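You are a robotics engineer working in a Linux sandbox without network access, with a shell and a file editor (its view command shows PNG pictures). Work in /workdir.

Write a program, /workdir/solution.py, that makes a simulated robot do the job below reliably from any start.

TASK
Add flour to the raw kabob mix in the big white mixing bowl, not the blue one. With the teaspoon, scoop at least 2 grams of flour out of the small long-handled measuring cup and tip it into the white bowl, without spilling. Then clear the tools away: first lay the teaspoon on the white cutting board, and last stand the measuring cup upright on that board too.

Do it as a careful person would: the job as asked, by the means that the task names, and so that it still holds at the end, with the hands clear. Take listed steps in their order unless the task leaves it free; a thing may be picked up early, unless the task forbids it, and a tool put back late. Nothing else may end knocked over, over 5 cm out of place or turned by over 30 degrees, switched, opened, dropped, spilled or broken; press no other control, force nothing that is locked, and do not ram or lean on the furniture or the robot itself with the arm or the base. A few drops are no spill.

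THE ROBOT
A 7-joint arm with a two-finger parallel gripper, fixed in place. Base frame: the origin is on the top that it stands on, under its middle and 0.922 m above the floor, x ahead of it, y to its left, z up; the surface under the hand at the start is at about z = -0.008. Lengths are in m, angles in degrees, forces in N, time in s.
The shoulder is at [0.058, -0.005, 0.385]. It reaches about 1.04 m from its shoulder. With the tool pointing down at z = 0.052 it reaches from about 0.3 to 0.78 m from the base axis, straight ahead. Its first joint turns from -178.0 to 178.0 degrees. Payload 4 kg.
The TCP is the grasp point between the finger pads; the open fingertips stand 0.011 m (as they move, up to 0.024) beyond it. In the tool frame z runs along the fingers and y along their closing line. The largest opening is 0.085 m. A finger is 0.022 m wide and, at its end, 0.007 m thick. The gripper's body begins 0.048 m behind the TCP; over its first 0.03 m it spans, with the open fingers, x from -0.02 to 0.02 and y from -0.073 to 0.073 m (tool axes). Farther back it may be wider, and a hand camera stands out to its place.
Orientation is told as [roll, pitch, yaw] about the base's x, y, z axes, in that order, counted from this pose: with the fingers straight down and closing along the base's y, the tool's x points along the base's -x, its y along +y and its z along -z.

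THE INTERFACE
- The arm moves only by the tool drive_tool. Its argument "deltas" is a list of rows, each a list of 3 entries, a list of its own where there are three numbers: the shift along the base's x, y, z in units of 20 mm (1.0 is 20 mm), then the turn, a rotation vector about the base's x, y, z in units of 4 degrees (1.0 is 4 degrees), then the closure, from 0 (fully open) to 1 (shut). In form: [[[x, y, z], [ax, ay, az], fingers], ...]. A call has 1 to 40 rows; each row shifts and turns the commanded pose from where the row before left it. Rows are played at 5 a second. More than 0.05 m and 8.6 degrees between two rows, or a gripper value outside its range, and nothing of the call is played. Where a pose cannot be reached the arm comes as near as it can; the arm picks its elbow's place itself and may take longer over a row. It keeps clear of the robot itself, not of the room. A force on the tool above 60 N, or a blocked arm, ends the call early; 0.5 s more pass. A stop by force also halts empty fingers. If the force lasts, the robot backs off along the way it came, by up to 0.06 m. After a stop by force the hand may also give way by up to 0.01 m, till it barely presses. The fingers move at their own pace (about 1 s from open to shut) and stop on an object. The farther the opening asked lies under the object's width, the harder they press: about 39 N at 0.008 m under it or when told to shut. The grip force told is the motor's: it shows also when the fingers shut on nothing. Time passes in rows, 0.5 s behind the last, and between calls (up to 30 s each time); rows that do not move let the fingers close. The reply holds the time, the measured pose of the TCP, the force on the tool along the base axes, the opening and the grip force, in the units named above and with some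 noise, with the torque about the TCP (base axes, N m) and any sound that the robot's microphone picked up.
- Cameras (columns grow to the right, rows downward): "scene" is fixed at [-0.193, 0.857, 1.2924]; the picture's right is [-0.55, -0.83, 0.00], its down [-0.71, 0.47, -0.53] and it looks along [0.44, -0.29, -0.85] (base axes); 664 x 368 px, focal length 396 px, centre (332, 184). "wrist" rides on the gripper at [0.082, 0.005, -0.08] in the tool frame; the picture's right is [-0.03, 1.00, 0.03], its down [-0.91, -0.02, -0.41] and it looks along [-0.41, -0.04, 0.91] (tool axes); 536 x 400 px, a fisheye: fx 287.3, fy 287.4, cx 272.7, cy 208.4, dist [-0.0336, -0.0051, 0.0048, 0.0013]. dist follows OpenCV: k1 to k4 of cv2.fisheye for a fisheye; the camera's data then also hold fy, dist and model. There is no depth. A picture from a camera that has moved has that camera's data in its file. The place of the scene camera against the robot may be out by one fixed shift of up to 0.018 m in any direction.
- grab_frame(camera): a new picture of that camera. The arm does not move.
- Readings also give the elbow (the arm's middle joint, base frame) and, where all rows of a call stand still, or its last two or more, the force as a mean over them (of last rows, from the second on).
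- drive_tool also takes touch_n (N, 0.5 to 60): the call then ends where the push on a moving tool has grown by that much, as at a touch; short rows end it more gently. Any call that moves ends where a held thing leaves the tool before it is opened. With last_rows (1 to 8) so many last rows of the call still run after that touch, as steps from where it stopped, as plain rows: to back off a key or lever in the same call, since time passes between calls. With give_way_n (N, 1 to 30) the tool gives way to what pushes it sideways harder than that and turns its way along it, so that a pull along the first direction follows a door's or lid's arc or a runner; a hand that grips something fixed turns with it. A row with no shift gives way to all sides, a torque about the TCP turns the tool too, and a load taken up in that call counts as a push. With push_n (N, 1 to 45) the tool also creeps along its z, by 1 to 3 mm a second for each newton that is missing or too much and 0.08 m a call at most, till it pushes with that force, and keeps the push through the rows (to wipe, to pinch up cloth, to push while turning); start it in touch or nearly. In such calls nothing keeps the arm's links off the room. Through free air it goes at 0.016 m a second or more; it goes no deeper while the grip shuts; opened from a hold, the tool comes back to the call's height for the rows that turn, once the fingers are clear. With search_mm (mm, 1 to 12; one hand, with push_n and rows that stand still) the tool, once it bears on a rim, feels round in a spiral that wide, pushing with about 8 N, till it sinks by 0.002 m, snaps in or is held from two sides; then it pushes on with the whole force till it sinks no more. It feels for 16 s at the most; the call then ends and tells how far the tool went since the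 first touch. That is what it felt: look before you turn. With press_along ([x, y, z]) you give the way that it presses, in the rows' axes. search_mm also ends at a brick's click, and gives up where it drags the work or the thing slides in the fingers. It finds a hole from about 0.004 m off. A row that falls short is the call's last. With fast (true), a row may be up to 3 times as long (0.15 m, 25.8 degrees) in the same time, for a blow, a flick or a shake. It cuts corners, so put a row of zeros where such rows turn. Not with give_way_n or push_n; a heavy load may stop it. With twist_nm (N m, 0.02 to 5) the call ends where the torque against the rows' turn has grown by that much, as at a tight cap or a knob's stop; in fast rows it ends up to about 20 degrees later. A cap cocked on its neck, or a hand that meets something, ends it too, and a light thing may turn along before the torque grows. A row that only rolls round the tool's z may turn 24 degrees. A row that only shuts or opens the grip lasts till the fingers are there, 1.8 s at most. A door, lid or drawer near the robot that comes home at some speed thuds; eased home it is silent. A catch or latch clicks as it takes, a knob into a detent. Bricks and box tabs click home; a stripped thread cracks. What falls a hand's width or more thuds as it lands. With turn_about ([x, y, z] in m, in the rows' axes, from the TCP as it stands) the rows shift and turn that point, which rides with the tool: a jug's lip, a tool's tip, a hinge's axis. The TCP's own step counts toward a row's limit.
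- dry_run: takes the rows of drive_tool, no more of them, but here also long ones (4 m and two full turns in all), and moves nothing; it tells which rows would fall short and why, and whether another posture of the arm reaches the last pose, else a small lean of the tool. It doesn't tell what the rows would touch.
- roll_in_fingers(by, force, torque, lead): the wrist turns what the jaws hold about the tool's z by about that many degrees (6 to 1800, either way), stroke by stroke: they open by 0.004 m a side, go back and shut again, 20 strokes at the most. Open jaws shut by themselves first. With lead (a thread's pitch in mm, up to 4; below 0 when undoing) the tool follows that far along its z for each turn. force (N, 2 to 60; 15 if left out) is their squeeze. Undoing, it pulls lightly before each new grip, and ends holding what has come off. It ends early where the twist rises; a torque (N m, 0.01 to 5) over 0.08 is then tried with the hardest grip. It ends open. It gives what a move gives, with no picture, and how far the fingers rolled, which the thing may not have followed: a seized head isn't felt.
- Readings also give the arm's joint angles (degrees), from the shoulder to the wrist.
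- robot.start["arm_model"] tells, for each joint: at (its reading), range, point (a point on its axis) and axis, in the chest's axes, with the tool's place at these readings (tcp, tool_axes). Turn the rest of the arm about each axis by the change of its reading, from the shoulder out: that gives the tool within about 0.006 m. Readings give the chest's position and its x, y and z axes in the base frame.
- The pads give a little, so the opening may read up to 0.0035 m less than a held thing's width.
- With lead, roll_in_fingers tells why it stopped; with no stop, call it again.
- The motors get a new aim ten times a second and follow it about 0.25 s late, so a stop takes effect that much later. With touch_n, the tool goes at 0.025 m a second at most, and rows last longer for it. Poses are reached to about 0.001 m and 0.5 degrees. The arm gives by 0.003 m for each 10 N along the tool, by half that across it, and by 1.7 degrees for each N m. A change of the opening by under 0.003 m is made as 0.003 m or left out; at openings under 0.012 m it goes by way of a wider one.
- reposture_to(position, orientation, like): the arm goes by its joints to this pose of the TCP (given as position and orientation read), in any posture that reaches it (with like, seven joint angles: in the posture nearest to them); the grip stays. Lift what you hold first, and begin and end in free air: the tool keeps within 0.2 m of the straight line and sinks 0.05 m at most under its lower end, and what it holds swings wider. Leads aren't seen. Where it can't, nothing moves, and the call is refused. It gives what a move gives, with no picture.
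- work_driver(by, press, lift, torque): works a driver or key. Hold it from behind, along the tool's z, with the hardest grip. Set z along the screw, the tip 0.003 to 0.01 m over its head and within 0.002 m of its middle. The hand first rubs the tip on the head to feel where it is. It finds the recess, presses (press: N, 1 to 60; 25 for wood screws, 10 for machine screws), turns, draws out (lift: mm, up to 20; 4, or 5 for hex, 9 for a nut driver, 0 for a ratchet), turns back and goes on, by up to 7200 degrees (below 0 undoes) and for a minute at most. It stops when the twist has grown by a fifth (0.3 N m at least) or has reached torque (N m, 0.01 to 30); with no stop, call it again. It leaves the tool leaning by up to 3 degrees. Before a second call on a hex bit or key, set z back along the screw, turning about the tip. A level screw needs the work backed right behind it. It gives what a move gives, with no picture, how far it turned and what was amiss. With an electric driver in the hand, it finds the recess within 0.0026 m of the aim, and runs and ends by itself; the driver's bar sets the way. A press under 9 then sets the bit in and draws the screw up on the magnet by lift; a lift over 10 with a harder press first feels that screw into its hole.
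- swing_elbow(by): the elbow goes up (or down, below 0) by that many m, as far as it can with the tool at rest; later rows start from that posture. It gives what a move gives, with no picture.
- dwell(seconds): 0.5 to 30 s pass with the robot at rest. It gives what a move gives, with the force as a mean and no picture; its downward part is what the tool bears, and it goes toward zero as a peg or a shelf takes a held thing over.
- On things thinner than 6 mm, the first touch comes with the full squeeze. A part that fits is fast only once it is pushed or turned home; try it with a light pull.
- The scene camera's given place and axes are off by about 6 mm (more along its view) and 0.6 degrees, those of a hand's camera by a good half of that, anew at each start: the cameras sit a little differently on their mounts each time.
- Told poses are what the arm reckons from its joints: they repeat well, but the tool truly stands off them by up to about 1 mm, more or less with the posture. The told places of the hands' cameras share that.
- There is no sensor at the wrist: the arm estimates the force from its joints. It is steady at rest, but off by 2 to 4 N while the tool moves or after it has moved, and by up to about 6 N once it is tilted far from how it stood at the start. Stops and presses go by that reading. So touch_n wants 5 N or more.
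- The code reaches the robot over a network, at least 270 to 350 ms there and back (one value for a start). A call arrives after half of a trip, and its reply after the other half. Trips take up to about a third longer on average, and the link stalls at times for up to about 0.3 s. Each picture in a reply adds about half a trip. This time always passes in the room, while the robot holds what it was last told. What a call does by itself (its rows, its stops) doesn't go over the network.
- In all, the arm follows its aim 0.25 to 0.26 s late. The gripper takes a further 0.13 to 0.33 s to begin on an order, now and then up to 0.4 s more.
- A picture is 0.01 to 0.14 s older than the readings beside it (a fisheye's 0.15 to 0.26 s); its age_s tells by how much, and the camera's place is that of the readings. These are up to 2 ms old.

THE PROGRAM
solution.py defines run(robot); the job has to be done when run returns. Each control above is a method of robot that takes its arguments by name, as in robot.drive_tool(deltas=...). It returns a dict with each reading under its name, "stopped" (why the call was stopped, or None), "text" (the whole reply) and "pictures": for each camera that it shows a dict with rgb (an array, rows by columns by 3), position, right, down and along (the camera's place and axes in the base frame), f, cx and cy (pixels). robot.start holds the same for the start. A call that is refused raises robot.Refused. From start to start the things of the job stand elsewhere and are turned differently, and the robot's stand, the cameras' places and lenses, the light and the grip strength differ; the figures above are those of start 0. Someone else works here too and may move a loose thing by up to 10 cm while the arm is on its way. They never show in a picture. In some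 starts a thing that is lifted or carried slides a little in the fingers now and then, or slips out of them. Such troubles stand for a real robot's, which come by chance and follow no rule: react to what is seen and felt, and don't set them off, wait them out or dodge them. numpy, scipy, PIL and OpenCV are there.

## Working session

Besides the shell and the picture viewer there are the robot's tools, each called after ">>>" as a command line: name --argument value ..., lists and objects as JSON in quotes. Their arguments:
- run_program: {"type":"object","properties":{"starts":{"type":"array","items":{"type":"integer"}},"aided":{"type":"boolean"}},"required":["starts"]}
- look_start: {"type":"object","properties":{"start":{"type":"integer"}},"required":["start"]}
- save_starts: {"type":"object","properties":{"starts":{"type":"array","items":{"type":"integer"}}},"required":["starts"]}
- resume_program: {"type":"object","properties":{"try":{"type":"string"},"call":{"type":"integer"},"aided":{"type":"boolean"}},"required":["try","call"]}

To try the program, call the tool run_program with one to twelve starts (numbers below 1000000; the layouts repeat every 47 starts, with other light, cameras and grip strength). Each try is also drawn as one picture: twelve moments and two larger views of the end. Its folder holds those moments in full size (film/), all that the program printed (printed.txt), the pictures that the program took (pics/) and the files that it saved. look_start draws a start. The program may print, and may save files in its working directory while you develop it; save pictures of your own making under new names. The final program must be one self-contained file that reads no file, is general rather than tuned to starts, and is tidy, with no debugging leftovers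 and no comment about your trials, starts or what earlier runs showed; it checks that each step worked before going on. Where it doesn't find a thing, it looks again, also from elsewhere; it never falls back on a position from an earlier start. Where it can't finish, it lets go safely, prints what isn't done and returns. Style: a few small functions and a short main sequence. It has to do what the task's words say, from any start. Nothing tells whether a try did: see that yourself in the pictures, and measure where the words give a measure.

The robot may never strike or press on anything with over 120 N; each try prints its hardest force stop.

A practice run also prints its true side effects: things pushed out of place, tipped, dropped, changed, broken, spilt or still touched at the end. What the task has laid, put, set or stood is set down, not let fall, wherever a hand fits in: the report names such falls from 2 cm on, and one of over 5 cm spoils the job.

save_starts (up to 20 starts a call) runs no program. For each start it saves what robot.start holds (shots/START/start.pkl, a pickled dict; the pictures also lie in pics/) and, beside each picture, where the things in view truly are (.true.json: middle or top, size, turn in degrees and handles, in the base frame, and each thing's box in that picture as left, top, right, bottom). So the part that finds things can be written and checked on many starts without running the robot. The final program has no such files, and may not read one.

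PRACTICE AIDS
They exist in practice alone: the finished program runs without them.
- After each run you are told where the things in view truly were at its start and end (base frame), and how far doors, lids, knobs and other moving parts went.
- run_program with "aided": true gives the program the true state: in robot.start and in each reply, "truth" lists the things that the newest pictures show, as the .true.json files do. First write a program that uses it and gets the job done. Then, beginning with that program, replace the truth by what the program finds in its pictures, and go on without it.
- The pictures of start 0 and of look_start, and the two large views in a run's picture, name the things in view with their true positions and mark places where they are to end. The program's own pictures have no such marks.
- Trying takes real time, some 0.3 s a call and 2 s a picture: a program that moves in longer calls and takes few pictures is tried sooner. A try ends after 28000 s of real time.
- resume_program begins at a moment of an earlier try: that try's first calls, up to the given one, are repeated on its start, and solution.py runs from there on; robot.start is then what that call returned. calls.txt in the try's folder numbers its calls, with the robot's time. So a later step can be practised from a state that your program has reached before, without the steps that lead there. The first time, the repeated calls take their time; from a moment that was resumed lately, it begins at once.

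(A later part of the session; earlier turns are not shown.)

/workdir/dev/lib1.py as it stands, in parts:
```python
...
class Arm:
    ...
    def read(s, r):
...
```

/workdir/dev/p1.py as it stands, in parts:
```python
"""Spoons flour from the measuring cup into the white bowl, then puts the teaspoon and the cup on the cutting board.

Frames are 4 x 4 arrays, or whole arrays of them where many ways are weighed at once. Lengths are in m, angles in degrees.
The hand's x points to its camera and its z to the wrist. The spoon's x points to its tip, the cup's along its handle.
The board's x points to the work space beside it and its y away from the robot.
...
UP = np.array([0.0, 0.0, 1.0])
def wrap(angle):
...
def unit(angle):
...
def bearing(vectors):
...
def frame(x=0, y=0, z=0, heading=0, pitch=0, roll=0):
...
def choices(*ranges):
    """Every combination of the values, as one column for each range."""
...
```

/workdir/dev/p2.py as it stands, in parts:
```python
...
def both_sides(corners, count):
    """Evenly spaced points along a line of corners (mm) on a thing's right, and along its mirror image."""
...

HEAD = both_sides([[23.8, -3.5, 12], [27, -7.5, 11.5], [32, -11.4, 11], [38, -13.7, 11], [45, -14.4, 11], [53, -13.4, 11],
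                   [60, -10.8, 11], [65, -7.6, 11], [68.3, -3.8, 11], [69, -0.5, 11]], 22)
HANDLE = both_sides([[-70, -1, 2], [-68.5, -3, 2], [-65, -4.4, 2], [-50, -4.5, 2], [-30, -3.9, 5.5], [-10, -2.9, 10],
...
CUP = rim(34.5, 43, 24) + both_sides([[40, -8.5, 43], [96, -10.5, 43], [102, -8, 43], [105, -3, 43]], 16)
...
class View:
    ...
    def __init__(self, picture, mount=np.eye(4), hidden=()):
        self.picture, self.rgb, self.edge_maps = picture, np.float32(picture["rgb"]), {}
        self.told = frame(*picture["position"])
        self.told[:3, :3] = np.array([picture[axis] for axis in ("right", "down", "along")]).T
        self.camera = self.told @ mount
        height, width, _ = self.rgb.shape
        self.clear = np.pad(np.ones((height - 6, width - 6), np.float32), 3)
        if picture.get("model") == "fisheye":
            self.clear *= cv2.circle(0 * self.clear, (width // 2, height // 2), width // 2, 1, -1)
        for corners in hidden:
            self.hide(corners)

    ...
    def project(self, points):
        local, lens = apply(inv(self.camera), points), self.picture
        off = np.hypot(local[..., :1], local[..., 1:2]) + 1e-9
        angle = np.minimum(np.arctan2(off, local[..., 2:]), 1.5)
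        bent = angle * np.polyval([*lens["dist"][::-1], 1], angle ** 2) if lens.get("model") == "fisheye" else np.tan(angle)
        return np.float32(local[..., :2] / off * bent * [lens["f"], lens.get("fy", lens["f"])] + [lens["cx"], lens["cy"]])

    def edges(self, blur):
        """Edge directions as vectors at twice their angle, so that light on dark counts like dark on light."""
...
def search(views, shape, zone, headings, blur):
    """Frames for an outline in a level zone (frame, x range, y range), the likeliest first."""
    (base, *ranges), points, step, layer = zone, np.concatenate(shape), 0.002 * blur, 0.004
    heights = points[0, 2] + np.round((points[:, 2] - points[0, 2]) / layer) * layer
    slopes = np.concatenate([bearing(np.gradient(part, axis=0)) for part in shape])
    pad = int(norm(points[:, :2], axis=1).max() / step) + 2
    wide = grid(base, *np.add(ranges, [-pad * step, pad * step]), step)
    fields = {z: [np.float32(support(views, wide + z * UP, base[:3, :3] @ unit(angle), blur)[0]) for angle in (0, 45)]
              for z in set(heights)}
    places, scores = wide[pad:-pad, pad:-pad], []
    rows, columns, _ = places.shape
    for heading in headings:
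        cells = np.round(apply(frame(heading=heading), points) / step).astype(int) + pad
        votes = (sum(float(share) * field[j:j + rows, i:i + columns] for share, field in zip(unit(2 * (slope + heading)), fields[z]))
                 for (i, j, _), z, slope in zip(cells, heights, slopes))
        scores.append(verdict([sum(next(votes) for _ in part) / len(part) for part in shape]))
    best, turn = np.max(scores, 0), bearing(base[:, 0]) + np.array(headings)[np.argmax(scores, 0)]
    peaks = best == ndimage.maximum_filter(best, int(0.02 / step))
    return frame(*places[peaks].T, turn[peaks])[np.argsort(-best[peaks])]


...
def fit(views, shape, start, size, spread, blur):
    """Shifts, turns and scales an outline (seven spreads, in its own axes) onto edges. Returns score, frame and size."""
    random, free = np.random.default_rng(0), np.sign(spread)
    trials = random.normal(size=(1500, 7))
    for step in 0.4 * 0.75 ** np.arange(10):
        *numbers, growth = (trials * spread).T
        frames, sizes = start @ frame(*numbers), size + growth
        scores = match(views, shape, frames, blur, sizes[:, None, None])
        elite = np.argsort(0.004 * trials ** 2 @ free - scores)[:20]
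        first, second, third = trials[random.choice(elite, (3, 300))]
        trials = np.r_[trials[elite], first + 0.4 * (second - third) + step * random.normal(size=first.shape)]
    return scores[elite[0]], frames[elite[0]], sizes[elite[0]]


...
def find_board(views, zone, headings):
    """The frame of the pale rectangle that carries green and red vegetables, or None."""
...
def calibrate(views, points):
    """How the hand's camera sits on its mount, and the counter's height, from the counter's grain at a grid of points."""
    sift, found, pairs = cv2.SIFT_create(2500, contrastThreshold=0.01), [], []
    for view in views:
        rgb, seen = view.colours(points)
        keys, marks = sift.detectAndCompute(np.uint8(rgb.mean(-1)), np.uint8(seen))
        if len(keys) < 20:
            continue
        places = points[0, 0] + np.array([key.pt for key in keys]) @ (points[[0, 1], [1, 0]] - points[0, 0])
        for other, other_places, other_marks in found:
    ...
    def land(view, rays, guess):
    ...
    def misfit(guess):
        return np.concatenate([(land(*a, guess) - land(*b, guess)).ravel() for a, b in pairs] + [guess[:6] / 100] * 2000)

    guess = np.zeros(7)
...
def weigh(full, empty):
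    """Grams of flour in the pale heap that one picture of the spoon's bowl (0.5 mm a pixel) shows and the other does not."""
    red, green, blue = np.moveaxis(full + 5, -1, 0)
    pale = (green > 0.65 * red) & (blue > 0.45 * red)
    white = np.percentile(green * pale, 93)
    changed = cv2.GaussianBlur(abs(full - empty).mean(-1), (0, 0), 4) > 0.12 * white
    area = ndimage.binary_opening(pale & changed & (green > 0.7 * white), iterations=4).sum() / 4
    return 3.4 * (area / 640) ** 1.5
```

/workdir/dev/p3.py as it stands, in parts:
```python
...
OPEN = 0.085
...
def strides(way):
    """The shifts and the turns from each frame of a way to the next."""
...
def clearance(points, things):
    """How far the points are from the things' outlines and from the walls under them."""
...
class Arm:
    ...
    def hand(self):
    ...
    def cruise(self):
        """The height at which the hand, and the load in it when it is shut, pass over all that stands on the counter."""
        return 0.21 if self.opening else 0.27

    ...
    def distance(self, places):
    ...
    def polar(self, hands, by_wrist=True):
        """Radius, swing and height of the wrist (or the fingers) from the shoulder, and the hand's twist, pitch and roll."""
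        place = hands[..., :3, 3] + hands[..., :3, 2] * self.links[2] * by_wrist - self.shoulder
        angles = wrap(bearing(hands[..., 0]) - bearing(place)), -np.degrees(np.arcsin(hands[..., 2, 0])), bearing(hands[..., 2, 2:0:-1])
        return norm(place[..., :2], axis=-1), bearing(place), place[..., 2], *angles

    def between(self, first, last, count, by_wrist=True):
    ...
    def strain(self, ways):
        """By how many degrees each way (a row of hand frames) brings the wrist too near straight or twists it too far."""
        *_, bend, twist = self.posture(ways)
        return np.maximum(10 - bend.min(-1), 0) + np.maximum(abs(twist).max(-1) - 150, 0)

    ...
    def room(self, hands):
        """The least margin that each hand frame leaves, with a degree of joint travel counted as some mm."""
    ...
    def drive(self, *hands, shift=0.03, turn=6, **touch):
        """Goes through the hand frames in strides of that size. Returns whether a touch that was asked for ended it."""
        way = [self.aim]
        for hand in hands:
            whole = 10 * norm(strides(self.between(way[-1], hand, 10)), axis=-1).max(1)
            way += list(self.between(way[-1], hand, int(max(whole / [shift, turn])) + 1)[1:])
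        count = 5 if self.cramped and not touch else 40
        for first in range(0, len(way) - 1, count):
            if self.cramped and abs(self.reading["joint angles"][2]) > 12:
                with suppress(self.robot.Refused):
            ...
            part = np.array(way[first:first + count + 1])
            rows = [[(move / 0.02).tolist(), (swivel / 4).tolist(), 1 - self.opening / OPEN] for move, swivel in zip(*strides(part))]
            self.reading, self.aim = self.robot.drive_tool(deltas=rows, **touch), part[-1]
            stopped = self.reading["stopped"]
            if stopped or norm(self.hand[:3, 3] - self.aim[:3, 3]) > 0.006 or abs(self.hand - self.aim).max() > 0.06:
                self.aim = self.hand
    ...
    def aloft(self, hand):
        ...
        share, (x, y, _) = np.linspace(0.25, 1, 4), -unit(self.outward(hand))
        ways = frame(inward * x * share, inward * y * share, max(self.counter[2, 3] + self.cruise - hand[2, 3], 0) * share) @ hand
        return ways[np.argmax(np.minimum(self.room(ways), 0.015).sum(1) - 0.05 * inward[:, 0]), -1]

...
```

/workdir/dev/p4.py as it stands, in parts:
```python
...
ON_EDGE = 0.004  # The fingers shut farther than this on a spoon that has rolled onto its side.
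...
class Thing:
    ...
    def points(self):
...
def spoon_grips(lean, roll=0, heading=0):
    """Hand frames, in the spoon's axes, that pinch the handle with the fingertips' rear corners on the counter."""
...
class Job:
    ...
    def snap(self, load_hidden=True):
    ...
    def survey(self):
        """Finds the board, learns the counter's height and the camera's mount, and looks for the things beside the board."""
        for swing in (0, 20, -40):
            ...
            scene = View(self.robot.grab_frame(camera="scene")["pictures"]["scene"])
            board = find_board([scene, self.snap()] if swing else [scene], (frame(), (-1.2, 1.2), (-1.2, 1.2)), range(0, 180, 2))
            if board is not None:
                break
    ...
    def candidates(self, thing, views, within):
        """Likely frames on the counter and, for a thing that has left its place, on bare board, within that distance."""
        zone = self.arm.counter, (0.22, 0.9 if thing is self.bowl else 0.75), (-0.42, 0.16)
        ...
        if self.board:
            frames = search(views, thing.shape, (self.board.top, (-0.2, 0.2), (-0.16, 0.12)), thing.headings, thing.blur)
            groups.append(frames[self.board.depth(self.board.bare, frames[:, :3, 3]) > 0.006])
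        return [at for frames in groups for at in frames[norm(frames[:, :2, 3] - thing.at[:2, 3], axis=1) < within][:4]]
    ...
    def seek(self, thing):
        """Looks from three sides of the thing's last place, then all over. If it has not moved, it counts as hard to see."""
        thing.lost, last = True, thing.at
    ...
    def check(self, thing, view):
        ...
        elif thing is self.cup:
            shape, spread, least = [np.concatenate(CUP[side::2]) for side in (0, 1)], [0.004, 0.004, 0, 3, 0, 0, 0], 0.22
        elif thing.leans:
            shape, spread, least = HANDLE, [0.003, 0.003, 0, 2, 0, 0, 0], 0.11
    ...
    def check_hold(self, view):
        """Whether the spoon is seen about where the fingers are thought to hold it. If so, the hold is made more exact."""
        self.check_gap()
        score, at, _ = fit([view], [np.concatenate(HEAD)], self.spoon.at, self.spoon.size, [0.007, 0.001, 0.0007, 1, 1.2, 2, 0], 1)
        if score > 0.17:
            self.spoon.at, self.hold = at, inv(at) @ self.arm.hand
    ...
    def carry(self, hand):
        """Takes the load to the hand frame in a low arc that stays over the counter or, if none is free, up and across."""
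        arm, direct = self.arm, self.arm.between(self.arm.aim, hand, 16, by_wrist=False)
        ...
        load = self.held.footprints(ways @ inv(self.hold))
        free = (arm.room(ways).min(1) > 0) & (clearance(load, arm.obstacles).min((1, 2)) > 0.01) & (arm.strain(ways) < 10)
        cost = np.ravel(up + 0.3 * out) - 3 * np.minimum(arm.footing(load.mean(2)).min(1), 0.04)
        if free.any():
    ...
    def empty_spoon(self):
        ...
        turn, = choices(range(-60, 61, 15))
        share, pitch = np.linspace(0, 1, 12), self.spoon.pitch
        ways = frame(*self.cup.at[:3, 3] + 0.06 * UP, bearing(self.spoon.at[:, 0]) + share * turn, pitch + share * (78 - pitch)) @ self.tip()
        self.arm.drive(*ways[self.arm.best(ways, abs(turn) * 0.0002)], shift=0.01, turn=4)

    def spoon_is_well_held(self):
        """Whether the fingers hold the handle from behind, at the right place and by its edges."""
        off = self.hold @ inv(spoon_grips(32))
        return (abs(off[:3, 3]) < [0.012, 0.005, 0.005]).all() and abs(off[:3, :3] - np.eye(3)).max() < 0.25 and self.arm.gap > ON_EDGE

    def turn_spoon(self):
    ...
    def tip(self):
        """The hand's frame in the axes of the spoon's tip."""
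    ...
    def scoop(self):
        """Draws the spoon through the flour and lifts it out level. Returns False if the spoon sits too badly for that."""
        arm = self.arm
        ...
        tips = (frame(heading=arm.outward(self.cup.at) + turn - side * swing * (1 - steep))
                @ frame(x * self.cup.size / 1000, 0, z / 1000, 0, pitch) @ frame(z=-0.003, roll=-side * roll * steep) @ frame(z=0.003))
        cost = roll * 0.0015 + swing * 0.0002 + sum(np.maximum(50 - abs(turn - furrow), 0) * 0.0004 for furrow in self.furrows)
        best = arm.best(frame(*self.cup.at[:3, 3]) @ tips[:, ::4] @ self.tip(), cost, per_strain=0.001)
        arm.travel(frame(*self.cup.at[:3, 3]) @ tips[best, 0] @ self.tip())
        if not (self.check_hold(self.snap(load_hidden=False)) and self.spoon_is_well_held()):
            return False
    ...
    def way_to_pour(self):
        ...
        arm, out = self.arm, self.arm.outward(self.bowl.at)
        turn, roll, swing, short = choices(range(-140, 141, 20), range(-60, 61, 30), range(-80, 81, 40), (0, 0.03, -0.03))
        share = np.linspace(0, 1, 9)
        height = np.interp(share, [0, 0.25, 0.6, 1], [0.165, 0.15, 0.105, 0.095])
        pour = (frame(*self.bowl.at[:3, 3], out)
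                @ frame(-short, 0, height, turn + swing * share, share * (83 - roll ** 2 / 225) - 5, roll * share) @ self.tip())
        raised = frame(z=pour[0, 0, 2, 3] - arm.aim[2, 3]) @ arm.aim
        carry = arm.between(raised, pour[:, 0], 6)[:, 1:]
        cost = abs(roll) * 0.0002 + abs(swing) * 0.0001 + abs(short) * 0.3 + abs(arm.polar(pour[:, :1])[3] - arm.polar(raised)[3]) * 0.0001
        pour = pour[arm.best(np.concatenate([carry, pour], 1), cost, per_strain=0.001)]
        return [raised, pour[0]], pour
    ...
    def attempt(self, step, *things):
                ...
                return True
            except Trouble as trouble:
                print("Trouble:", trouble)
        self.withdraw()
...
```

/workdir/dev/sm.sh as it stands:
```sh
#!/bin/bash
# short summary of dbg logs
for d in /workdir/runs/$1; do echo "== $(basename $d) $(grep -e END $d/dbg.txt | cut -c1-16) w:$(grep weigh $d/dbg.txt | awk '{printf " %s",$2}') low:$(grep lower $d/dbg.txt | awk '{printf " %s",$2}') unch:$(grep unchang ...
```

```bash
cd /workdir/dev && for i in 1 2 3 4; do cp p$i.py old/p${i}_r30.py; done; sed -i 's#\$d/dbg.txt; done#$d/dbg.txt | grep -v -e swing_elbow -e "REFUSED reposture" -e "Trouble: stopped" | uniq -c | cut -c6-150; done#' sm.sh && cat > tidy1.py <<'EOF'
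def sub(f, pairs):
    s=open(f).read()
    for a,b in pairs:
        assert s.count(a)==1,(f,a)
        s=s.replace(a,b)
    open(f,'w').write(s)
sub('p1.py',[('''"""Spoons flour from the measuring cup into the white bowl, then puts the teaspoon and the cup on the cutting board.

Frames are 4 x 4 arrays, or whole arrays of them where many ways are weighed at once. Lengths are in m, angles in degrees.
''','''"""Spoons flour from the measuring cup into the white bowl, then puts the teaspoon and the cup on the cutting board.

Lengths are in m and angles in degrees. Frames are 4 x 4 arrays, or arrays of them where many ways are weighed at once.
''')])
sub('p2.py',[
('''HEAD = both_sides([[23.8, -3.5, 12], [27, -7.5, 11.5], [32, -11.4, 11], [38, -13.7, 11], [45, -14.4, 11], [53, -13.4, 11],
                   [60, -10.8, 11], [65, -7.6, 11], [68.3, -3.8, 11], [69, -0.5, 11]], 22)''',
'''HEAD = both_sides([[23.8, -3.5, 12], [27, -7.5, 11.5], [32, -11.4, 11], [38, -13.7, 11], [45, -14.4, 11],
                   [53, -13.4, 11], [60, -10.8, 11], [65, -7.6, 11], [68.3, -3.8, 11], [69, -0.5, 11]], 22)'''),
('''        bent = angle * np.polyval([*lens["dist"][::-1], 1], angle ** 2) if lens.get("model") == "fisheye" else np.tan(angle)
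        return np.float32(local[..., :2] / off * bent * [lens["f"], lens.get("fy", lens["f"])] + [lens["cx"], lens["cy"]])
''','''        bent = angle * np.polyval([*lens["dist"][::-1], 1], angle ** 2) if self.fisheye else np.tan(angle)
        focal, centre = [lens["f"], lens.get("fy", lens["f"])], [lens["cx"], lens["cy"]]
        return np.float32(local[..., :2] / off * bent * focal + centre)
'''),
('''        self.camera = self.told @ mount
''','''        self.camera, self.fisheye = self.told @ mount, picture.get("model") == "fisheye"
'''),
('''        if picture.get("model") == "fisheye":
''','''        if self.fisheye:
'''),
('''        votes = (sum(float(share) * field[j:j + rows, i:i + columns] for share, field in zip(unit(2 * (slope + heading)), fields[z]))
''','''        votes = (sum(float(share) * field[j:j + rows, i:i + columns]
                     for share, field in zip(unit(2 * (slope + heading)), fields[z]))
'''),
('''(seven spreads, in its own axes) onto edges. Returns score, frame and size."""''','''(seven spreads, in its axes) onto edges. Returns score, frame and size."""'''),
('''"""How the hand's camera sits on its mount, and the counter's height, from the counter's grain at a grid of points."""''',
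 '''"""How the hand's camera sits on its mount, and the counter's height, from its grain at a grid of points."""'''),
('''        return np.concatenate([(land(*a, guess) - land(*b, guess)).ravel() for a, b in pairs] + [guess[:6] / 100] * 2000)
''','''        apart = [(land(*a, guess) - land(*b, guess)).ravel() for a, b in pairs]
        return np.concatenate(apart + [guess[:6] / 100] * 2000)
'''),
('''"""Grams of flour in the pale heap that one picture of the spoon's bowl (0.5 mm a pixel) shows and the other does not."""''',
 '''"""Grams of flour in the pale heap that only the first picture of the spoon's bowl (0.5 mm a pixel) shows."""'''),
])
sub('p3.py',[
('''"""The height at which the hand, and the load in it when it is shut, pass over all that stands on the counter."""''',
 '''"""The height at which the hand, and its load when it is shut, pass over all that stands on the counter."""'''),
('''"""Radius, swing and height of the wrist (or the fingers) from the shoulder, and the hand's twist, pitch and roll."""''',
 '''"""Radius, swing and height of the wrist (or fingers) from the shoulder; the hand's twist, pitch and roll."""'''),
('''        angles = wrap(bearing(hands[..., 0]) - bearing(place)), -np.degrees(np.arcsin(hands[..., 2, 0])), bearing(hands[..., 2, 2:0:-1])
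        return norm(place[..., :2], axis=-1), bearing(place), place[..., 2], *angles
''','''        twist = wrap(bearing(hands[..., 0]) - bearing(place))
        pitch, roll = -np.degrees(np.arcsin(hands[..., 2, 0])), bearing(hands[..., 2, 2:0:-1])
        return norm(place[..., :2], axis=-1), bearing(place), place[..., 2], twist, pitch, roll
'''),
('''"""By how many degrees each way (a row of hand frames) brings the wrist too near straight or twists it too far."""''',
 '''"""By how many degrees each way (a row of hand frames) straightens or twists the wrist too far."""'''),
('''            rows = [[(move / 0.02).tolist(), (swivel / 4).tolist(), 1 - self.opening / OPEN] for move, swivel in zip(*strides(part))]
''','''            rows = [[(move / 0.02).tolist(), (swivel / 4).tolist(), 1 - self.opening / OPEN]
                    for move, swivel in zip(*strides(part))]
'''),
('''        ways = frame(inward * x * share, inward * y * share, max(self.counter[2, 3] + self.cruise - hand[2, 3], 0) * share) @ hand
''','''        up = max(self.counter[2, 3] + self.cruise - hand[2, 3], 0)
        ways = frame(inward * x * share, inward * y * share, up * share) @ hand
'''),
])
sub('p4.py',[
('''"""Finds the board, learns the counter's height and the camera's mount, and looks for the things beside the board."""''',
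 '''"""Finds the board, learns the counter's height and the camera's mount, and looks for the things."""'''),
('''            board = find_board([scene, self.snap()] if swing else [scene], (frame(), (-1.2, 1.2), (-1.2, 1.2)), range(0, 180, 2))
''','''            views = [scene, self.snap()] if swing else [scene]
            board = find_board(views, (frame(), (-1.2, 1.2), (-1.2, 1.2)), range(0, 180, 2))
'''),
('''"""Likely frames on the counter and, for a thing that has left its place, on bare board, within that distance."""''',
 '''"""Likely frames on the counter. For a thing that has left its place: those near it, also on bare board."""'''),
('''            frames = search(views, thing.shape, (self.board.top, (-0.2, 0.2), (-0.16, 0.12)), thing.headings, thing.blur)
''','''            zone = self.board.top, (-0.2, 0.2), (-0.16, 0.12)
            frames = search(views, thing.shape, zone, thing.headings, thing.blur)
'''),
('''"""Looks from three sides of the thing's last place, then all over. If it has not moved, it counts as hard to see."""''',
 '''"""Looks round the thing's last place, then all over. If it has not moved, it counts as hard to see."""'''),
('''            shape, spread, least = [np.concatenate(CUP[side::2]) for side in (0, 1)], [0.004, 0.004, 0, 3, 0, 0, 0], 0.22
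''','''            halves = [np.concatenate(CUP[side::2]) for side in (0, 1)]
            shape, spread, least = halves, [0.004, 0.004, 0, 3, 0, 0, 0], 0.22
'''),
('''"""Whether the spoon is seen about where the fingers are thought to hold it. If so, the hold is made more exact."""''',
 '''"""Whether the spoon is seen about where the fingers should hold it. If so, the hold is made more exact."""'''),
('''        score, at, _ = fit([view], [np.concatenate(HEAD)], self.spoon.at, self.spoon.size, [0.007, 0.001, 0.0007, 1, 1.2, 2, 0], 1)
''','''        spread = [0.007, 0.001, 0.0007, 1, 1.2, 2, 0]
        score, at, _ = fit([view], [np.concatenate(HEAD)], self.spoon.at, self.spoon.size, spread, 1)
'''),
('''"""Takes the load to the hand frame in a low arc that stays over the counter or, if none is free, up and across."""''',
 '''"""Takes the load to the hand frame in a low arc over the counter or, if none is free, up and across."""'''),
('''        free = (arm.room(ways).min(1) > 0) & (clearance(load, arm.obstacles).min((1, 2)) > 0.01) & (arm.strain(ways) < 10)
''','''        passes = clearance(load, arm.obstacles).min((1, 2)) > 0.01
        free = passes & (arm.room(ways).min(1) > 0) & (arm.strain(ways) < 10)
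'''),
('''        share, pitch = np.linspace(0, 1, 12), self.spoon.pitch
        ways = frame(*self.cup.at[:3, 3] + 0.06 * UP, bearing(self.spoon.at[:, 0]) + share * turn, pitch + share * (78 - pitch)) @ self.tip()
''','''        heading = bearing(self.spoon.at[:, 0]) + np.linspace(0, 1, 12) * turn
        ways = frame(*self.cup.at[:3, 3] + 0.06 * UP, heading, np.linspace(self.spoon.pitch, 78, 12)) @ self.tip()
'''),
('''        off = self.hold @ inv(spoon_grips(32))
        return (abs(off[:3, 3]) < [0.012, 0.005, 0.005]).all() and abs(off[:3, :3] - np.eye(3)).max() < 0.25 and self.arm.gap > ON_EDGE
''','''        off = abs(self.hold @ inv(spoon_grips(32)) - np.eye(4))
        return (off[:3, 3] < [0.012, 0.005, 0.005]).all() and off.max() < 0.25 and self.arm.gap > ON_EDGE
'''),
('''"""Draws the spoon through the flour and lifts it out level. Returns False if the spoon sits too badly for that."""''',
 '''"""Draws the spoon through the flour and lifts it out level. Returns False if it is held too badly for that."""'''),
('''                @ frame(x * self.cup.size / 1000, 0, z / 1000, 0, pitch) @ frame(z=-0.003, roll=-side * roll * steep) @ frame(z=0.003))
        cost = roll * 0.0015 + swing * 0.0002 + sum(np.maximum(50 - abs(turn - furrow), 0) * 0.0004 for furrow in self.furrows)
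''','''                @ frame(x * self.cup.size / 1000, 0, z / 1000, 0, pitch)
                @ frame(z=-0.003, roll=-side * roll * steep) @ frame(z=0.003))
        dug_out = sum(np.maximum(50 - abs(turn - furrow), 0) for furrow in self.furrows)
        cost = roll * 0.0015 + swing * 0.0002 + dug_out * 0.0004
'''),
('''        turn, roll, swing, short = choices(range(-140, 141, 20), range(-60, 61, 30), range(-80, 81, 40), (0, 0.03, -0.03))
        share = np.linspace(0, 1, 9)
        height = np.interp(share, [0, 0.25, 0.6, 1], [0.165, 0.15, 0.105, 0.095])
        pour = (frame(*self.bowl.at[:3, 3], out)
                @ frame(-short, 0, height, turn + swing * share, share * (83 - roll ** 2 / 225) - 5, roll * share) @ self.tip())
''','''        turn, roll, swing, short = choices(range(-140, 141, 20), range(-60, 61, 30), range(-80, 81, 40),
                                           (0, 0.03, -0.03))
        share = np.linspace(0, 1, 9)
        height = np.interp(share, [0, 0.25, 0.6, 1], [0.165, 0.15, 0.105, 0.095])
        tips = frame(-short, 0, height, turn + swing * share, share * (83 - roll ** 2 / 225) - 5, roll * share)
        pour = frame(*self.bowl.at[:3, 3], out) @ tips @ self.tip()
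'''),
('''        cost = abs(roll) * 0.0002 + abs(swing) * 0.0001 + abs(short) * 0.3 + abs(arm.polar(pour[:, :1])[3] - arm.polar(raised)[3]) * 0.0001
''','''        twist = arm.polar(pour[:, :1])[3] - arm.polar(raised)[3]
        cost = abs(roll) * 0.0002 + (abs(swing) + abs(twist)) * 0.0001 + abs(short) * 0.3
'''),
('''            except Trouble as trouble:
''','''            except (Trouble, self.robot.Refused) as trouble:
'''),
])
EOF
python3 tidy1.py && cat p1.py p2.py p3.py p4.py | awk 'length>120{print NR": "length": "$0}'; ./mk.sh dev; OMP_NUM_THREADS=1 timeout 500 python3 dry.py 'range(0,36,5)' '[0]' 2>&1 | cut -c1-150 | tail -12
```

```text
1081 ../solution.py
5 0 cupb 0.055 cup r 0.72 [0.49 0.03] takeon:17(q6 -24) scooop:26 way_ur:23 lay_on:29 planup:7 planup:34 [-90.]
0 0 cupb 0.119 cup r 0.66 [ 0.47 -0.06] takeon:17 scooop:26 way_ur:47 lay_on:29 planup:9 planup:34 [-80.]
10 0 cupb 0.137 cup r 0.59 [ 0.43 -0.13] takeon:17 scooop:26 way_ur:25 lay_on:29 planup:9 planup:34 [-100.]
15 0 cupb 0.117 cup r 0.47 [ 0.46 -0.27] takeon:19 turnon:17 takeon:17 scooop:20 way_ur:30 lay_on:29 planup:9 planup:25 [-80.]
20 0 cupb 0.091 cup r 0.71 [ 0.45 -0.03] takeon:13 scooop:8 way_ur:28 lay_on:30 planup:9 planup:33 [-110.]
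25 0 cupb 0.089 cup r 0.74 [0.53 0.01] takeon:17 scooop:11 way_ur:25 lay_on:29 planup:7 planup:25 [-90.]
30 0 cupb 0.163 cup r 0.69 [ 0.46 -0.13] takeon:19 turnon:17 takeon:17 scooop:26 way_ur:23 lay_on:29 planup:7 planup:11 [-100.]
35 0 cupb 0.134 cup r 0.67 [ 0.46 -0.07] takeon:17 scooop:26 way_ur:18 lay_on:29 planup:10 planup:31 [-80.]
```

>>> run_program --starts '[31,189,191,192,193,196,197,201,203,210,213,188]'

```text
start 31: the program ran to its end; ended at 317 s after 114 calls; force stops 0; side effects: none; picture: runs/031_start31/film.png
truly, at the start (base frame, m): teaspoon middle [0.384, 0.314, 0.006], turned 123.0 degrees; measuring cup of flour middle [0.497, 0.402, 0.021], turned 58.0 degrees; mixing bowl middle [0.588, 0.156, 0.057], turned 158.0 degrees; cutting board middle [0.245, 0.78, 0.005], turned -40.0 degrees; bamboo skewer middle [0.347, 0.604, 0.013], turned 50.0 degrees; bamboo skewer middle [0.36, 0.597, 0.013], turned 48.0 degrees; bamboo skewer middle [0.343, 0.611, 0.013], turned 51.0 degrees; bamboo skewer middle [0.356, 0.604, 0.013], turned 49.0 degrees; bamboo skewer middle [0.34, 0.618, 0.013], turned 52.0 degrees; piece of green pepper middle [0.296, 0.688, 0.022], turned -102.0 degrees; piece of green pepper middle [0.251, 0.723, 0.02], turned -42.0 degrees; tomato wedge middle [0.354, 0.698, 0.025], turned 120.0 degrees; piece of green pepper middle [0.332, 0.711, 0.023], turned -105.0 degrees; piece of green pepper middle [0.303, 0.748, 0.019], turned -65.0 degrees; piece of green pepper middle [0.255, 0.764, 0.024], turned -76.0 degrees; short zucchini piece middle [0.205, 0.767, 0.023], turned -168.0 degrees
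truly, at the end (base frame, m): teaspoon middle [0.075, 0.754, 0.018], turned 140.0 degrees; measuring cup of flour middle [0.205, 0.661, 0.033], turned -33.0 degrees; mixing bowl middle [0.588, 0.156, 0.057], turned 158.0 degrees; cutting board middle [0.245, 0.78, 0.005], turned -40.0 degrees; short zucchini piece middle [0.205, 0.767, 0.023], turned -168.0 degrees; piece of green pepper middle [0.251, 0.723, 0.02], turned -42.0 degrees; piece of green pepper middle [0.255, 0.764, 0.024], turned -76.0 degrees; piece of green pepper middle [0.296, 0.688, 0.022], turned -102.0 degrees; piece of green pepper middle [0.244, 0.8, 0.03], turned -87.0 degrees; piece of green pepper middle [0.191, 0.813, 0.019], turned -47.0 degrees; piece of green pepper middle [0.277, 0.773, 0.02], turned -16.0 degrees; piece of green pepper middle [0.303, 0.748, 0.019], turned -65.0 degrees; piece of green pepper middle [0.261, 0.812, 0.025], turned -125.0 degrees; piece of green pepper middle [0.332, 0.711, 0.023], turned -105.0 degrees; piece of green pepper middle [0.239, 0.831, 0.022], turned -112.0 degrees; tomato wedge middle [0.354, 0.698, 0.025], turned 120.0 degrees

start 189: the program ran to its end; ended at 350 s after 123 calls; force stops 0; side effects: none; picture: runs/031_start189/film.png
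truly, at the start (base frame, m): teaspoon middle [0.555, 0.627, -0.003], turned -120.0 degrees; measuring cup of flour middle [0.455, 0.412, 0.012], turned 149.0 degrees; mixing bowl middle [0.739, 0.234, 0.047], turned -169.0 degrees; cutting board middle [0.288, 0.869, -0.004], turned -39.0 degrees; pillar candle middle [0.796, 0.002, 0.354], turned -57.0 degrees; pastry brush middle [0.508, 0.053, -0.004], turned 153.0 degrees; bowl of cilantro chutney middle [0.544, -0.105, 0.019], turned -39.0 degrees; spare baking sheet middle [0.291, -0.067, 0.002], turned -39.0 degrees; raw kabob mix middle [0.739, 0.234, 0.016]; potted orchid middle [0.92, 0.135, 0.492], turned -23.0 degrees; oil dish middle [0.436, -0.241, 0.011], turned -76.0 degrees
truly, at the end (base frame, m): teaspoon middle [0.2, 0.81, 0.009], turned 109.0 degrees; measuring cup of flour middle [0.278, 0.739, 0.024], turned 139.0 degrees; mixing bowl middle [0.739, 0.234, 0.047], turned -169.0 degrees; cutting board middle [0.288, 0.869, -0.004], turned -39.0 degrees; piece of green pepper middle [0.335, 0.786, 0.014], turned -100.0 degrees; bamboo skewer middle [0.375, 0.724, 0.004], turned 53.0 degrees; bamboo skewer middle [0.379, 0.717, 0.004], turned 52.0 degrees; bamboo skewer middle [0.382, 0.711, 0.004], turned 51.0 degrees; bamboo skewer middle [0.391, 0.711, 0.004], turned 50.0 degrees; piece of green pepper middle [0.294, 0.817, 0.01], turned -41.0 degrees; bamboo skewer middle [0.394, 0.705, 0.004], turned 50.0 degrees; piece of green pepper middle [0.368, 0.81, 0.013], turned -103.0 degrees; tomato wedge middle [0.388, 0.798, 0.015], turned 121.0 degrees; piece of green pepper middle [0.342, 0.842, 0.01], turned -65.0 degrees; piece of green pepper middle [0.297, 0.854, 0.015], turned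 -73.0 degrees; short zucchini piece middle [0.252, 0.856, 0.014], turned -166.0 degrees

start 191: the program ran to its end; ended at 259 s after 93 calls; force stops 0; side effects: none; picture: runs/031_start191/film.png
truly, at the start (base frame, m): teaspoon middle [0.49, 0.355, -0.002], turned 105.0 degrees; measuring cup of flour middle [0.526, 0.179, 0.013], turned -138.0 degrees; mixing bowl middle [0.828, 0.237, 0.047], turned -144.0 degrees; cutting board middle [0.373, 0.733, -0.003], turned -51.0 degrees; bamboo skewer middle [0.445, 0.544, 0.004], turned 37.0 degrees; bamboo skewer middle [0.443, 0.551, 0.004], turned 38.0 degrees; bamboo skewer middle [0.435, 0.553, 0.004], turned 39.0 degrees; bamboo skewer middle [0.433, 0.56, 0.004], turned 39.0 degrees; bamboo skewer middle [0.431, 0.567, 0.004], turned 40.0 degrees
truly, at the end (base frame, m): teaspoon middle [0.227, 0.743, 0.009], turned 117.0 degrees; measuring cup of flour middle [0.335, 0.611, 0.024], turned -53.0 degrees; mixing bowl middle [0.828, 0.237, 0.047], turned -144.0 degrees; cutting board middle [0.373, 0.733, -0.003], turned -51.0 degrees; piece of green pepper middle [0.369, 0.679, 0.011], turned -54.0 degrees; short zucchini piece middle [0.334, 0.728, 0.015], turned -179.0 degrees; piece of green pepper middle [0.403, 0.639, 0.013], turned -113.0 degrees; piece of green pepper middle [0.379, 0.716, 0.015], turned -87.0 degrees; piece of green pepper middle [0.376, 0.75, 0.021], turned -98.0 degrees; piece of green pepper middle [0.401, 0.72, 0.011], turned -27.0 degrees; piece of green pepper middle [0.421, 0.693, 0.011], turned -76.0 degrees; piece of green pepper middle [0.44, 0.653, 0.014], turned -116.0 degrees; piece of green pepper middle [0.393, 0.758, 0.016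], turned -136.0 degrees; piece of green pepper middle [0.33, 0.772, 0.01], turned -58.0 degrees; tomato wedge middle [0.458, 0.637, 0.016], turned 109.0 degrees; bamboo skewer middle [0.431, 0.567, 0.004], turned 40.0 degrees

start 192: the program ran to its end; ended at 391 s after 146 calls; force stops 0; side effects: none; picture: runs/031_start192/film.png
truly, at the start (base frame, m): teaspoon middle [0.592, 0.402, 0.0], turned 103.0 degrees; measuring cup of flour middle [0.544, 0.265, 0.015], turned -113.0 degrees; mixing bowl middle [0.752, 0.107, 0.05], turned -17.0 degrees; cutting board middle [0.397, 0.737, -0.002], turned -49.0 degrees
truly, at the end (base frame, m): teaspoon middle [0.254, 0.771, 0.011], turned 53.0 degrees; measuring cup of flour middle [0.348, 0.625, 0.026], turned -44.0 degrees; mixing bowl middle [0.752, 0.107, 0.05], turned -17.0 degrees; cutting board middle [0.397, 0.737, -0.002], turned -49.0 degrees; piece of green pepper middle [0.394, 0.681, 0.012], turned -51.0 degrees; short zucchini piece middle [0.356, 0.73, 0.016], turned -176.0 degrees; piece of green pepper middle [0.431, 0.64, 0.016], turned -110.0 degrees; piece of green pepper middle [0.404, 0.72, 0.017], turned -84.0 degrees; piece of green pepper middle [0.4, 0.756, 0.023], turned -95.0 degrees; piece of green pepper middle [0.427, 0.725, 0.012], turned -24.0 degrees; piece of green pepper middle [0.35, 0.775, 0.012], turned -55.0 degrees; piece of green pepper middle [0.449, 0.698, 0.013], turned -74.0 degrees; piece of green pepper middle [0.47, 0.657, 0.016], turned -112.0 degrees; piece of green pepper middle [0.418, 0.765, 0.018], turned -133.0 degrees; piece of green pepper middle [0.399, 0.787, 0.015], turned -121.0 degrees; tomato wedge middle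 [0.49, 0.642, 0.018], turned 111.0 degrees

start 193: the program ran to its end; ended at 273 s after 98 calls; force stops 0; side effects: none; picture: runs/031_start193/film.png
truly, at the start (base frame, m): teaspoon middle [0.485, 0.409, -0.002], turned 52.0 degrees; measuring cup of flour middle [0.644, 0.368, 0.013], turned -174.0 degrees; mixing bowl middle [0.746, 0.081, 0.049], turned 53.0 degrees; cutting board middle [0.324, 0.714, -0.003], turned -47.0 degrees; bamboo skewer middle [0.414, 0.527, 0.004], turned 41.0 degrees; bamboo skewer middle [0.411, 0.534, 0.004], turned 42.0 degrees; bamboo skewer middle [0.402, 0.535, 0.004], turned 43.0 degrees; bamboo skewer middle [0.399, 0.542, 0.004], turned 44.0 degrees; bamboo skewer middle [0.397, 0.549, 0.004], turned 45.0 degrees; raw kabob mix middle [0.746, 0.081, 0.017]
truly, at the end (base frame, m): teaspoon middle [0.165, 0.718, 0.01], turned 132.0 degrees; measuring cup of flour middle [0.294, 0.589, 0.025], turned -50.0 degrees; mixing bowl middle [0.746, 0.081, 0.049], turned 53.0 degrees; cutting board middle [0.324, 0.714, -0.003], turned -47.0 degrees; piece of green pepper middle [0.324, 0.66, 0.011], turned -50.0 degrees; short zucchini piece middle [0.284, 0.708, 0.015], turned -174.0 degrees; piece of green pepper middle [0.362, 0.621, 0.013], turned -109.0 degrees; piece of green pepper middle [0.332, 0.698, 0.016], turned -83.0 degrees; piece of green pepper middle [0.327, 0.733, 0.022], turned -95.0 degrees; piece of green pepper middle [0.354, 0.703, 0.011], turned -23.0 degrees; piece of green pepper middle [0.376, 0.677, 0.011], turned -72.0 degrees; piece of green pepper middle [0.399, 0.637, 0.015], turned -112.0 degrees; piece of green pepper middle [0.342, 0.741, 0.016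], turned -131.0 degrees; piece of green pepper middle [0.276, 0.752, 0.011], turned -55.0 degrees; tomato wedge middle [0.418, 0.622, 0.017], turned 113.0 degrees; bamboo skewer middle [0.397, 0.549, 0.004], turned 45.0 degrees

start 196: the program ran to its end; ended at 269 s after 95 calls; force stops 0; side effects: none; picture: runs/031_start196/film.png
truly, at the start (base frame, m): teaspoon middle [0.471, 0.546, -0.002], turned 47.0 degrees; measuring cup of flour middle [0.494, 0.39, 0.013], turned -89.0 degrees; mixing bowl middle [0.642, 0.179, 0.049], turned -151.0 degrees; cutting board middle [0.263, 0.827, -0.003], turned -40.0 degrees; bamboo skewer middle [0.355, 0.662, 0.004], turned 50.0 degrees; bamboo skewer middle [0.367, 0.656, 0.004], turned 48.0 degrees; bamboo skewer middle [0.352, 0.669, 0.004], turned 51.0 degrees; bamboo skewer middle [0.364, 0.662, 0.004], turned 49.0 degrees; bamboo skewer middle [0.349, 0.675, 0.004], turned 52.0 degrees; piece of green pepper middle [0.309, 0.741, 0.014], turned -101.0 degrees
truly, at the end (base frame, m): teaspoon middle [0.105, 0.807, 0.009], turned 119.0 degrees; measuring cup of flour middle [0.257, 0.697, 0.025], turned 123.0 degrees; mixing bowl middle [0.642, 0.179, 0.049], turned -151.0 degrees; cutting board middle [0.263, 0.827, -0.003], turned -40.0 degrees; piece of green pepper middle [0.309, 0.741, 0.014], turned -101.0 degrees; bamboo skewer middle [0.349, 0.675, 0.004], turned 52.0 degrees; bamboo skewer middle [0.352, 0.669, 0.004], turned 51.0 degrees; bamboo skewer middle [0.355, 0.662, 0.004], turned 50.0 degrees; bamboo skewer middle [0.364, 0.662, 0.004], turned 49.0 degrees; bamboo skewer middle [0.367, 0.656, 0.004], turned 48.0 degrees; piece of green pepper middle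 [0.267, 0.773, 0.01], turned -42.0 degrees; piece of green pepper middle [0.344, 0.764, 0.014], turned -103.0 degrees; tomato wedge middle [0.365, 0.753, 0.016], turned 120.0 degrees; piece of green pepper middle [0.318, 0.799, 0.011], turned -65.0 degrees; piece of green pepper middle [0.271, 0.813, 0.016], turned -75.0 degrees; short zucchini piece middle [0.225, 0.813, 0.014], turned -167.0 degrees

start 197: the program ran to its end; ended at 376 s after 146 calls; force stops 0; side effects: none; picture: runs/031_start197/film.png
truly, at the start (base frame, m): teaspoon middle [0.585, 0.561, 0.005], turned 121.0 degrees; measuring cup of flour middle [0.595, 0.394, 0.02], turned -118.0 degrees; mixing bowl middle [0.756, 0.18, 0.055], turned 150.0 degrees; cutting board middle [0.286, 0.789, 0.003], turned -42.0 degrees; bamboo skewer middle [0.39, 0.609, 0.011], turned 46.0 degrees; bamboo skewer middle [0.378, 0.616, 0.011], turned 48.0 degrees; bamboo skewer middle [0.387, 0.616, 0.011], turned 47.0 degrees; bamboo skewer middle [0.375, 0.623, 0.011], turned 49.0 degrees; bamboo skewer middle [0.371, 0.63, 0.011], turned 50.0 degrees
truly, at the end (base frame, m): teaspoon middle [0.136, 0.776, 0.016], turned 109.0 degrees; measuring cup of flour middle [0.257, 0.672, 0.031], turned -43.0 degrees; mixing bowl middle [0.756, 0.18, 0.055], turned 150.0 degrees; cutting board middle [0.286, 0.789, 0.003], turned -42.0 degrees; piece of green pepper middle [0.29, 0.734, 0.018], turned -45.0 degrees; short zucchini piece middle [0.247, 0.778, 0.021], turned -170.0 degrees; piece of green pepper middle [0.332, 0.698, 0.02], turned -104.0 degrees; piece of green pepper middle [0.296, 0.774, 0.022], turned -78.0 degrees; piece of green pepper middle [0.286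, 0.807, 0.028], turned -89.0 degrees; piece of green pepper middle [0.318, 0.781, 0.018], turned -18.0 degrees; piece of green pepper middle [0.342, 0.757, 0.017], turned -67.0 degrees; piece of green pepper middle [0.368, 0.719, 0.021], turned -107.0 degrees; piece of green pepper middle [0.236, 0.822, 0.017], turned -49.0 degrees; bamboo skewer middle [0.371, 0.63, 0.011], turned 50.0 degrees; piece of green pepper middle [0.304, 0.819, 0.024], turned -127.0 degrees; bamboo skewer middle [0.375, 0.623, 0.011], turned 49.0 degrees

start 201: the program ran to its end; ended at 265 s after 94 calls; force stops 0; side effects: none; picture: runs/031_start201/film.png
truly, at the start (base frame, m): teaspoon middle [0.366, 0.297, 0.005], turned 48.0 degrees; measuring cup of flour middle [0.406, 0.181, 0.02], turned -131.0 degrees; mixing bowl middle [0.637, 0.084, 0.055], turned 124.0 degrees; cutting board middle [0.313, 0.738, 0.004], turned -47.0 degrees; raw kabob mix middle [0.637, 0.084, 0.024]
truly, at the end (base frame, m): teaspoon middle [0.162, 0.738, 0.016], turned 115.0 degrees; measuring cup of flour middle [0.268, 0.619, 0.031], turned -61.0 degrees; mixing bowl middle [0.637, 0.084, 0.055], turned 124.0 degrees; cutting board middle [0.313, 0.738, 0.004], turned -47.0 degrees; piece of green pepper middle [0.314, 0.683, 0.018], turned -48.0 degrees; short zucchini piece middle [0.274, 0.731, 0.021], turned -174.0 degrees; piece of green pepper middle [0.325, 0.719, 0.024], turned -79.0 degrees; piece of green pepper middle [0.353, 0.644, 0.021], turned -108.0 degrees; piece of green pepper middle [0.315, 0.754, 0.029], turned -93.0 degrees; piece of green pepper middle [0.343, 0.727, 0.018], turned -22.0 degrees; piece of green pepper middle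 [0.365, 0.7, 0.017], turned -72.0 degrees; piece of green pepper middle [0.263, 0.774, 0.017], turned -56.0 degrees; piece of green pepper middle [0.33, 0.764, 0.023], turned -131.0 degrees; piece of green pepper middle [0.389, 0.661, 0.021], turned -111.0 degrees; piece of green pepper middle [0.311, 0.784, 0.02], turned -119.0 degrees; tomato wedge middle [0.409, 0.646, 0.022], turned 113.0 degrees

start 203: the program ran to its end; ended at 265 s after 94 calls; force stops 0; side effects: none; picture: runs/031_start203/film.png
truly, at the start (base frame, m): teaspoon middle [0.436, 0.52, -0.002], turned -176.0 degrees; measuring cup of flour middle [0.392, 0.345, 0.013], turned 119.0 degrees; mixing bowl middle [0.633, 0.173, 0.048], turned -59.0 degrees; cutting board middle [0.231, 0.82, -0.003], turned -40.0 degrees; raw kabob mix middle [0.632, 0.174, 0.017]; bamboo skewer middle [0.338, 0.651, 0.004], turned 48.0 degrees; bamboo skewer middle [0.335, 0.657, 0.004], turned 49.0 degrees; bamboo skewer middle [0.326, 0.657, 0.004], turned 50.0 degrees; pastry brush middle [0.394, 0.044, -0.004], turned 148.0 degrees; bamboo skewer middle [0.322, 0.664, 0.004], turned 51.0 degrees; bamboo skewer middle [0.319, 0.67, 0.004], turned 52.0 degrees
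truly, at the end (base frame, m): teaspoon middle [0.087, 0.798, 0.01], turned 123.0 degrees; measuring cup of flour middle [0.201, 0.711, 0.025], turned 128.0 degrees; mixing bowl middle [0.633, 0.173, 0.048], turned -59.0 degrees; cutting board middle [0.231, 0.82, -0.003], turned -40.0 degrees; piece of green pepper middle [0.278, 0.735, 0.014], turned -101.0 degrees; piece of green pepper middle [0.237, 0.767, 0.011], turned -42.0 degrees; bamboo skewer middle [0.319, 0.67, 0.004], turned 52.0 degrees; piece of green pepper middle [0.311, 0.757, 0.015], turned -104.0 degrees; bamboo skewer middle [0.322, 0.664, 0.004], turned 51.0 degrees; piece of green pepper middle [0.244, 0.804, 0.017], turned -70.0 degrees; bamboo skewer middle [0.326, 0.657, 0.004], turned 50.0 degrees; short zucchini piece middle [0.194, 0.808, 0.015], turned -167.0 degrees; bamboo skewer middle [0.335, 0.657, 0.004], turned 49.0 degrees; piece of green pepper middle [0.285, 0.791, 0.011], turned -66.0 degrees; tomato wedge middle [0.332, 0.745, 0.016], turned 120.0 degrees; bamboo skewer middle [0.338, 0.651, 0.004], turned 48.0 degrees

start 210: the program ran to its end; ended at 348 s after 130 calls; force stops 0; side effects: none; picture: runs/031_start210/film.png
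truly, at the start (base frame, m): teaspoon middle [0.495, 0.469, 0.006], turned -155.0 degrees; measuring cup of flour middle [0.613, 0.407, 0.021], turned 176.0 degrees; mixing bowl middle [0.801, 0.2, 0.055], turned 100.0 degrees; cutting board middle [0.317, 0.731, 0.004], turned -47.0 degrees; bamboo skewer middle [0.388, 0.561, 0.012], turned 43.0 degrees; bamboo skewer middle [0.385, 0.568, 0.012], turned 44.0 degrees; bamboo skewer middle [0.383, 0.575, 0.012], turned 45.0 degrees; bamboo skewer middle [0.399, 0.554, 0.012], turned 41.0 degrees; bamboo skewer middle [0.396, 0.56, 0.012], turned 42.0 degrees; piece of green pepper middle [0.352, 0.642, 0.021], turned -108.0 degrees; piece of green pepper middle [0.315, 0.679, 0.018], turned -49.0 degrees; short zucchini piece middle [0.278, 0.722, 0.022], turned -173.0 degrees; piece of green pepper middle [0.387, 0.66, 0.022], turned -111.0 degrees; piece of green pepper middle [0.322, 0.716, 0.024], turned -82.0 degrees; tomato wedge middle [0.406, 0.646, 0.023], turned 113.0 degrees; piece of green pepper middle [0.366, 0.697, 0.018], turned -72.0 degrees
truly, at the end (base frame, m): teaspoon middle [0.17, 0.726, 0.017], turned 117.0 degrees; measuring cup of flour middle [0.27, 0.619, 0.032], turned -45.0 degrees; mixing bowl middle [0.801, 0.2, 0.055], turned 100.0 degrees; cutting board middle [0.317, 0.731, 0.004], turned -47.0 degrees; short zucchini piece middle [0.278, 0.722, 0.022], turned -173.0 degrees; piece of green pepper middle [0.315, 0.679, 0.018], turned -49.0 degrees; piece of green pepper middle [0.322, 0.716, 0.024], turned -82.0 degrees; piece of green pepper middle [0.352, 0.642, 0.021], turned -108.0 degrees; piece of green pepper middle [0.317, 0.75, 0.032], turned -92.0 degrees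; piece of green pepper middle [0.344, 0.723, 0.019], turned -22.0 degrees; piece of green pepper middle [0.271, 0.765, 0.018], turned -54.0 degrees; piece of green pepper middle [0.366, 0.697, 0.018], turned -72.0 degrees; piece of green pepper middle [0.334, 0.76, 0.028], turned -133.0 degrees; piece of green pepper middle [0.387, 0.66, 0.022], turned -111.0 degrees; piece of green pepper middle [0.317, 0.778, 0.021], turned -120.0 degrees; bamboo skewer middle [0.383, 0.575, 0.012], turned 45.0 degrees

start 213: the program ran to its end; ended at 371 s after 135 calls; force stops 0; side effects: none; picture: runs/031_start213/film.png
truly, at the start (base frame, m): teaspoon middle [0.466, 0.367, -0.003], turned 149.0 degrees; measuring cup of flour middle [0.666, 0.41, 0.012], turned 149.0 degrees; mixing bowl middle [0.824, 0.201, 0.046], turned -142.0 degrees; cutting board middle [0.304, 0.755, -0.004], turned -44.0 degrees; pillar candle middle [0.749, -0.137, 0.354], turned -48.0 degrees; pastry brush middle [0.434, -0.054, -0.004], turned 117.0 degrees; bowl of cilantro chutney middle [0.471, -0.231, 0.019], turned -44.0 degrees; potted orchid middle [0.854, -0.053, 0.488], turned 8.0 degrees; oil dish middle [0.391, -0.324, 0.011], turned -58.0 degrees; spare baking sheet middle [0.224, -0.17, 0.002], turned -44.0 degrees
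truly, at the end (base frame, m): teaspoon middle [0.153, 0.734, 0.008], turned 137.0 degrees; measuring cup of flour middle [0.279, 0.625, 0.023], turned -58.0 degrees; mixing bowl middle [0.824, 0.201, 0.046], turned -142.0 degrees; cutting board middle [0.304, 0.755, -0.004], turned -44.0 degrees; piece of green pepper middle [0.306, 0.701, 0.009], turned -46.0 degrees; piece of green pepper middle [0.346, 0.664, 0.011], turned -105.0 degrees; short zucchini piece middle [0.265, 0.745, 0.013], turned -171.0 degrees; piece of green pepper middle [0.312, 0.739, 0.014], turned -79.0 degrees; piece of green pepper middle [0.305, 0.774, 0.02], turned -90.0 degrees; piece of green pepper middle [0.358, 0.721, 0.01], turned -69.0 degrees; piece of green pepper middle [0.334, 0.746, 0.01], turned -19.0 degrees; piece of green pepper middle [0.382, 0.684, 0.012], turned -107.0 degrees; piece of green pepper middle [0.322, 0.784, 0.015], turned -129.0 degrees; piece of green pepper middle [0.256, 0.788, 0.009], turned -50.0 degrees; tomato wedge middle [0.402, 0.671, 0.015], turned 116.0 degrees; bamboo skewer middle [0.383, 0.596, 0.003], turned 48.0 degrees

start 188: the program ran to its end; ended at 253 s after 94 calls; force stops 0; side effects: none; picture: runs/031_start188/film.png
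truly, at the start (base frame, m): teaspoon middle [0.479, 0.47, -0.001], turned 1.0 degrees; measuring cup of flour middle [0.632, 0.377, 0.014], turned 33.0 degrees; mixing bowl middle [0.866, 0.24, 0.05], turned 135.0 degrees; cutting board middle [0.308, 0.732, -0.002], turned -45.0 degrees; short zucchini piece middle [0.269, 0.723, 0.016], turned -172.0 degrees; piece of green pepper middle [0.309, 0.678, 0.012], turned -47.0 degrees; piece of green pepper middle [0.348, 0.641, 0.015], turned -107.0 degrees; bamboo skewer middle [0.383, 0.572, 0.005], turned 47.0 degrees; bamboo skewer middle [0.386, 0.566, 0.005], turned 46.0 degrees; piece of green pepper middle [0.317, 0.715, 0.017], turned -80.0 degrees; bamboo skewer middle [0.389, 0.559, 0.005], turned 45.0 degrees; piece of green pepper middle [0.259, 0.766, 0.011], turned -54.0 degrees; bamboo skewer middle [0.398, 0.558, 0.005], turned 44.0 degrees; bamboo skewer middle [0.401, 0.551, 0.005], turned 43.0 degrees; piece of green pepper middle [0.308, 0.75, 0.024], turned -92.0 degrees; piece of green pepper middle [0.338, 0.722, 0.012], turned -20.0 degrees
truly, at the end (base frame, m): teaspoon middle [0.155, 0.727, 0.01], turned 122.0 degrees; measuring cup of flour middle [0.28, 0.605, 0.026], turned -45.0 degrees; mixing bowl middle [0.866, 0.24, 0.05], turned 135.0 degrees; cutting board middle [0.308, 0.732, -0.002], turned -45.0 degrees; piece of green pepper middle [0.309, 0.678, 0.012], turned -47.0 degrees; piece of green pepper middle [0.348, 0.641, 0.015], turned -107.0 degrees; short zucchini piece middle [0.269, 0.723, 0.016], turned -172.0 degrees; piece of green pepper middle [0.317, 0.715, 0.017], turned -80.0 degrees; piece of green pepper middle [0.309, 0.75, 0.024], turned -92.0 degrees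; piece of green pepper middle [0.338, 0.722, 0.012], turned -20.0 degrees; piece of green pepper middle [0.36, 0.697, 0.012], turned -71.0 degrees; piece of green pepper middle [0.383, 0.66, 0.016], turned -110.0 degrees; piece of green pepper middle [0.325, 0.759, 0.019], turned -131.0 degrees; piece of green pepper middle [0.259, 0.766, 0.011], turned -54.0 degrees; bamboo skewer middle [0.383, 0.572, 0.005], turned 47.0 degrees; tomato wedge middle [0.403, 0.646, 0.017], turned 115.0 degrees
```

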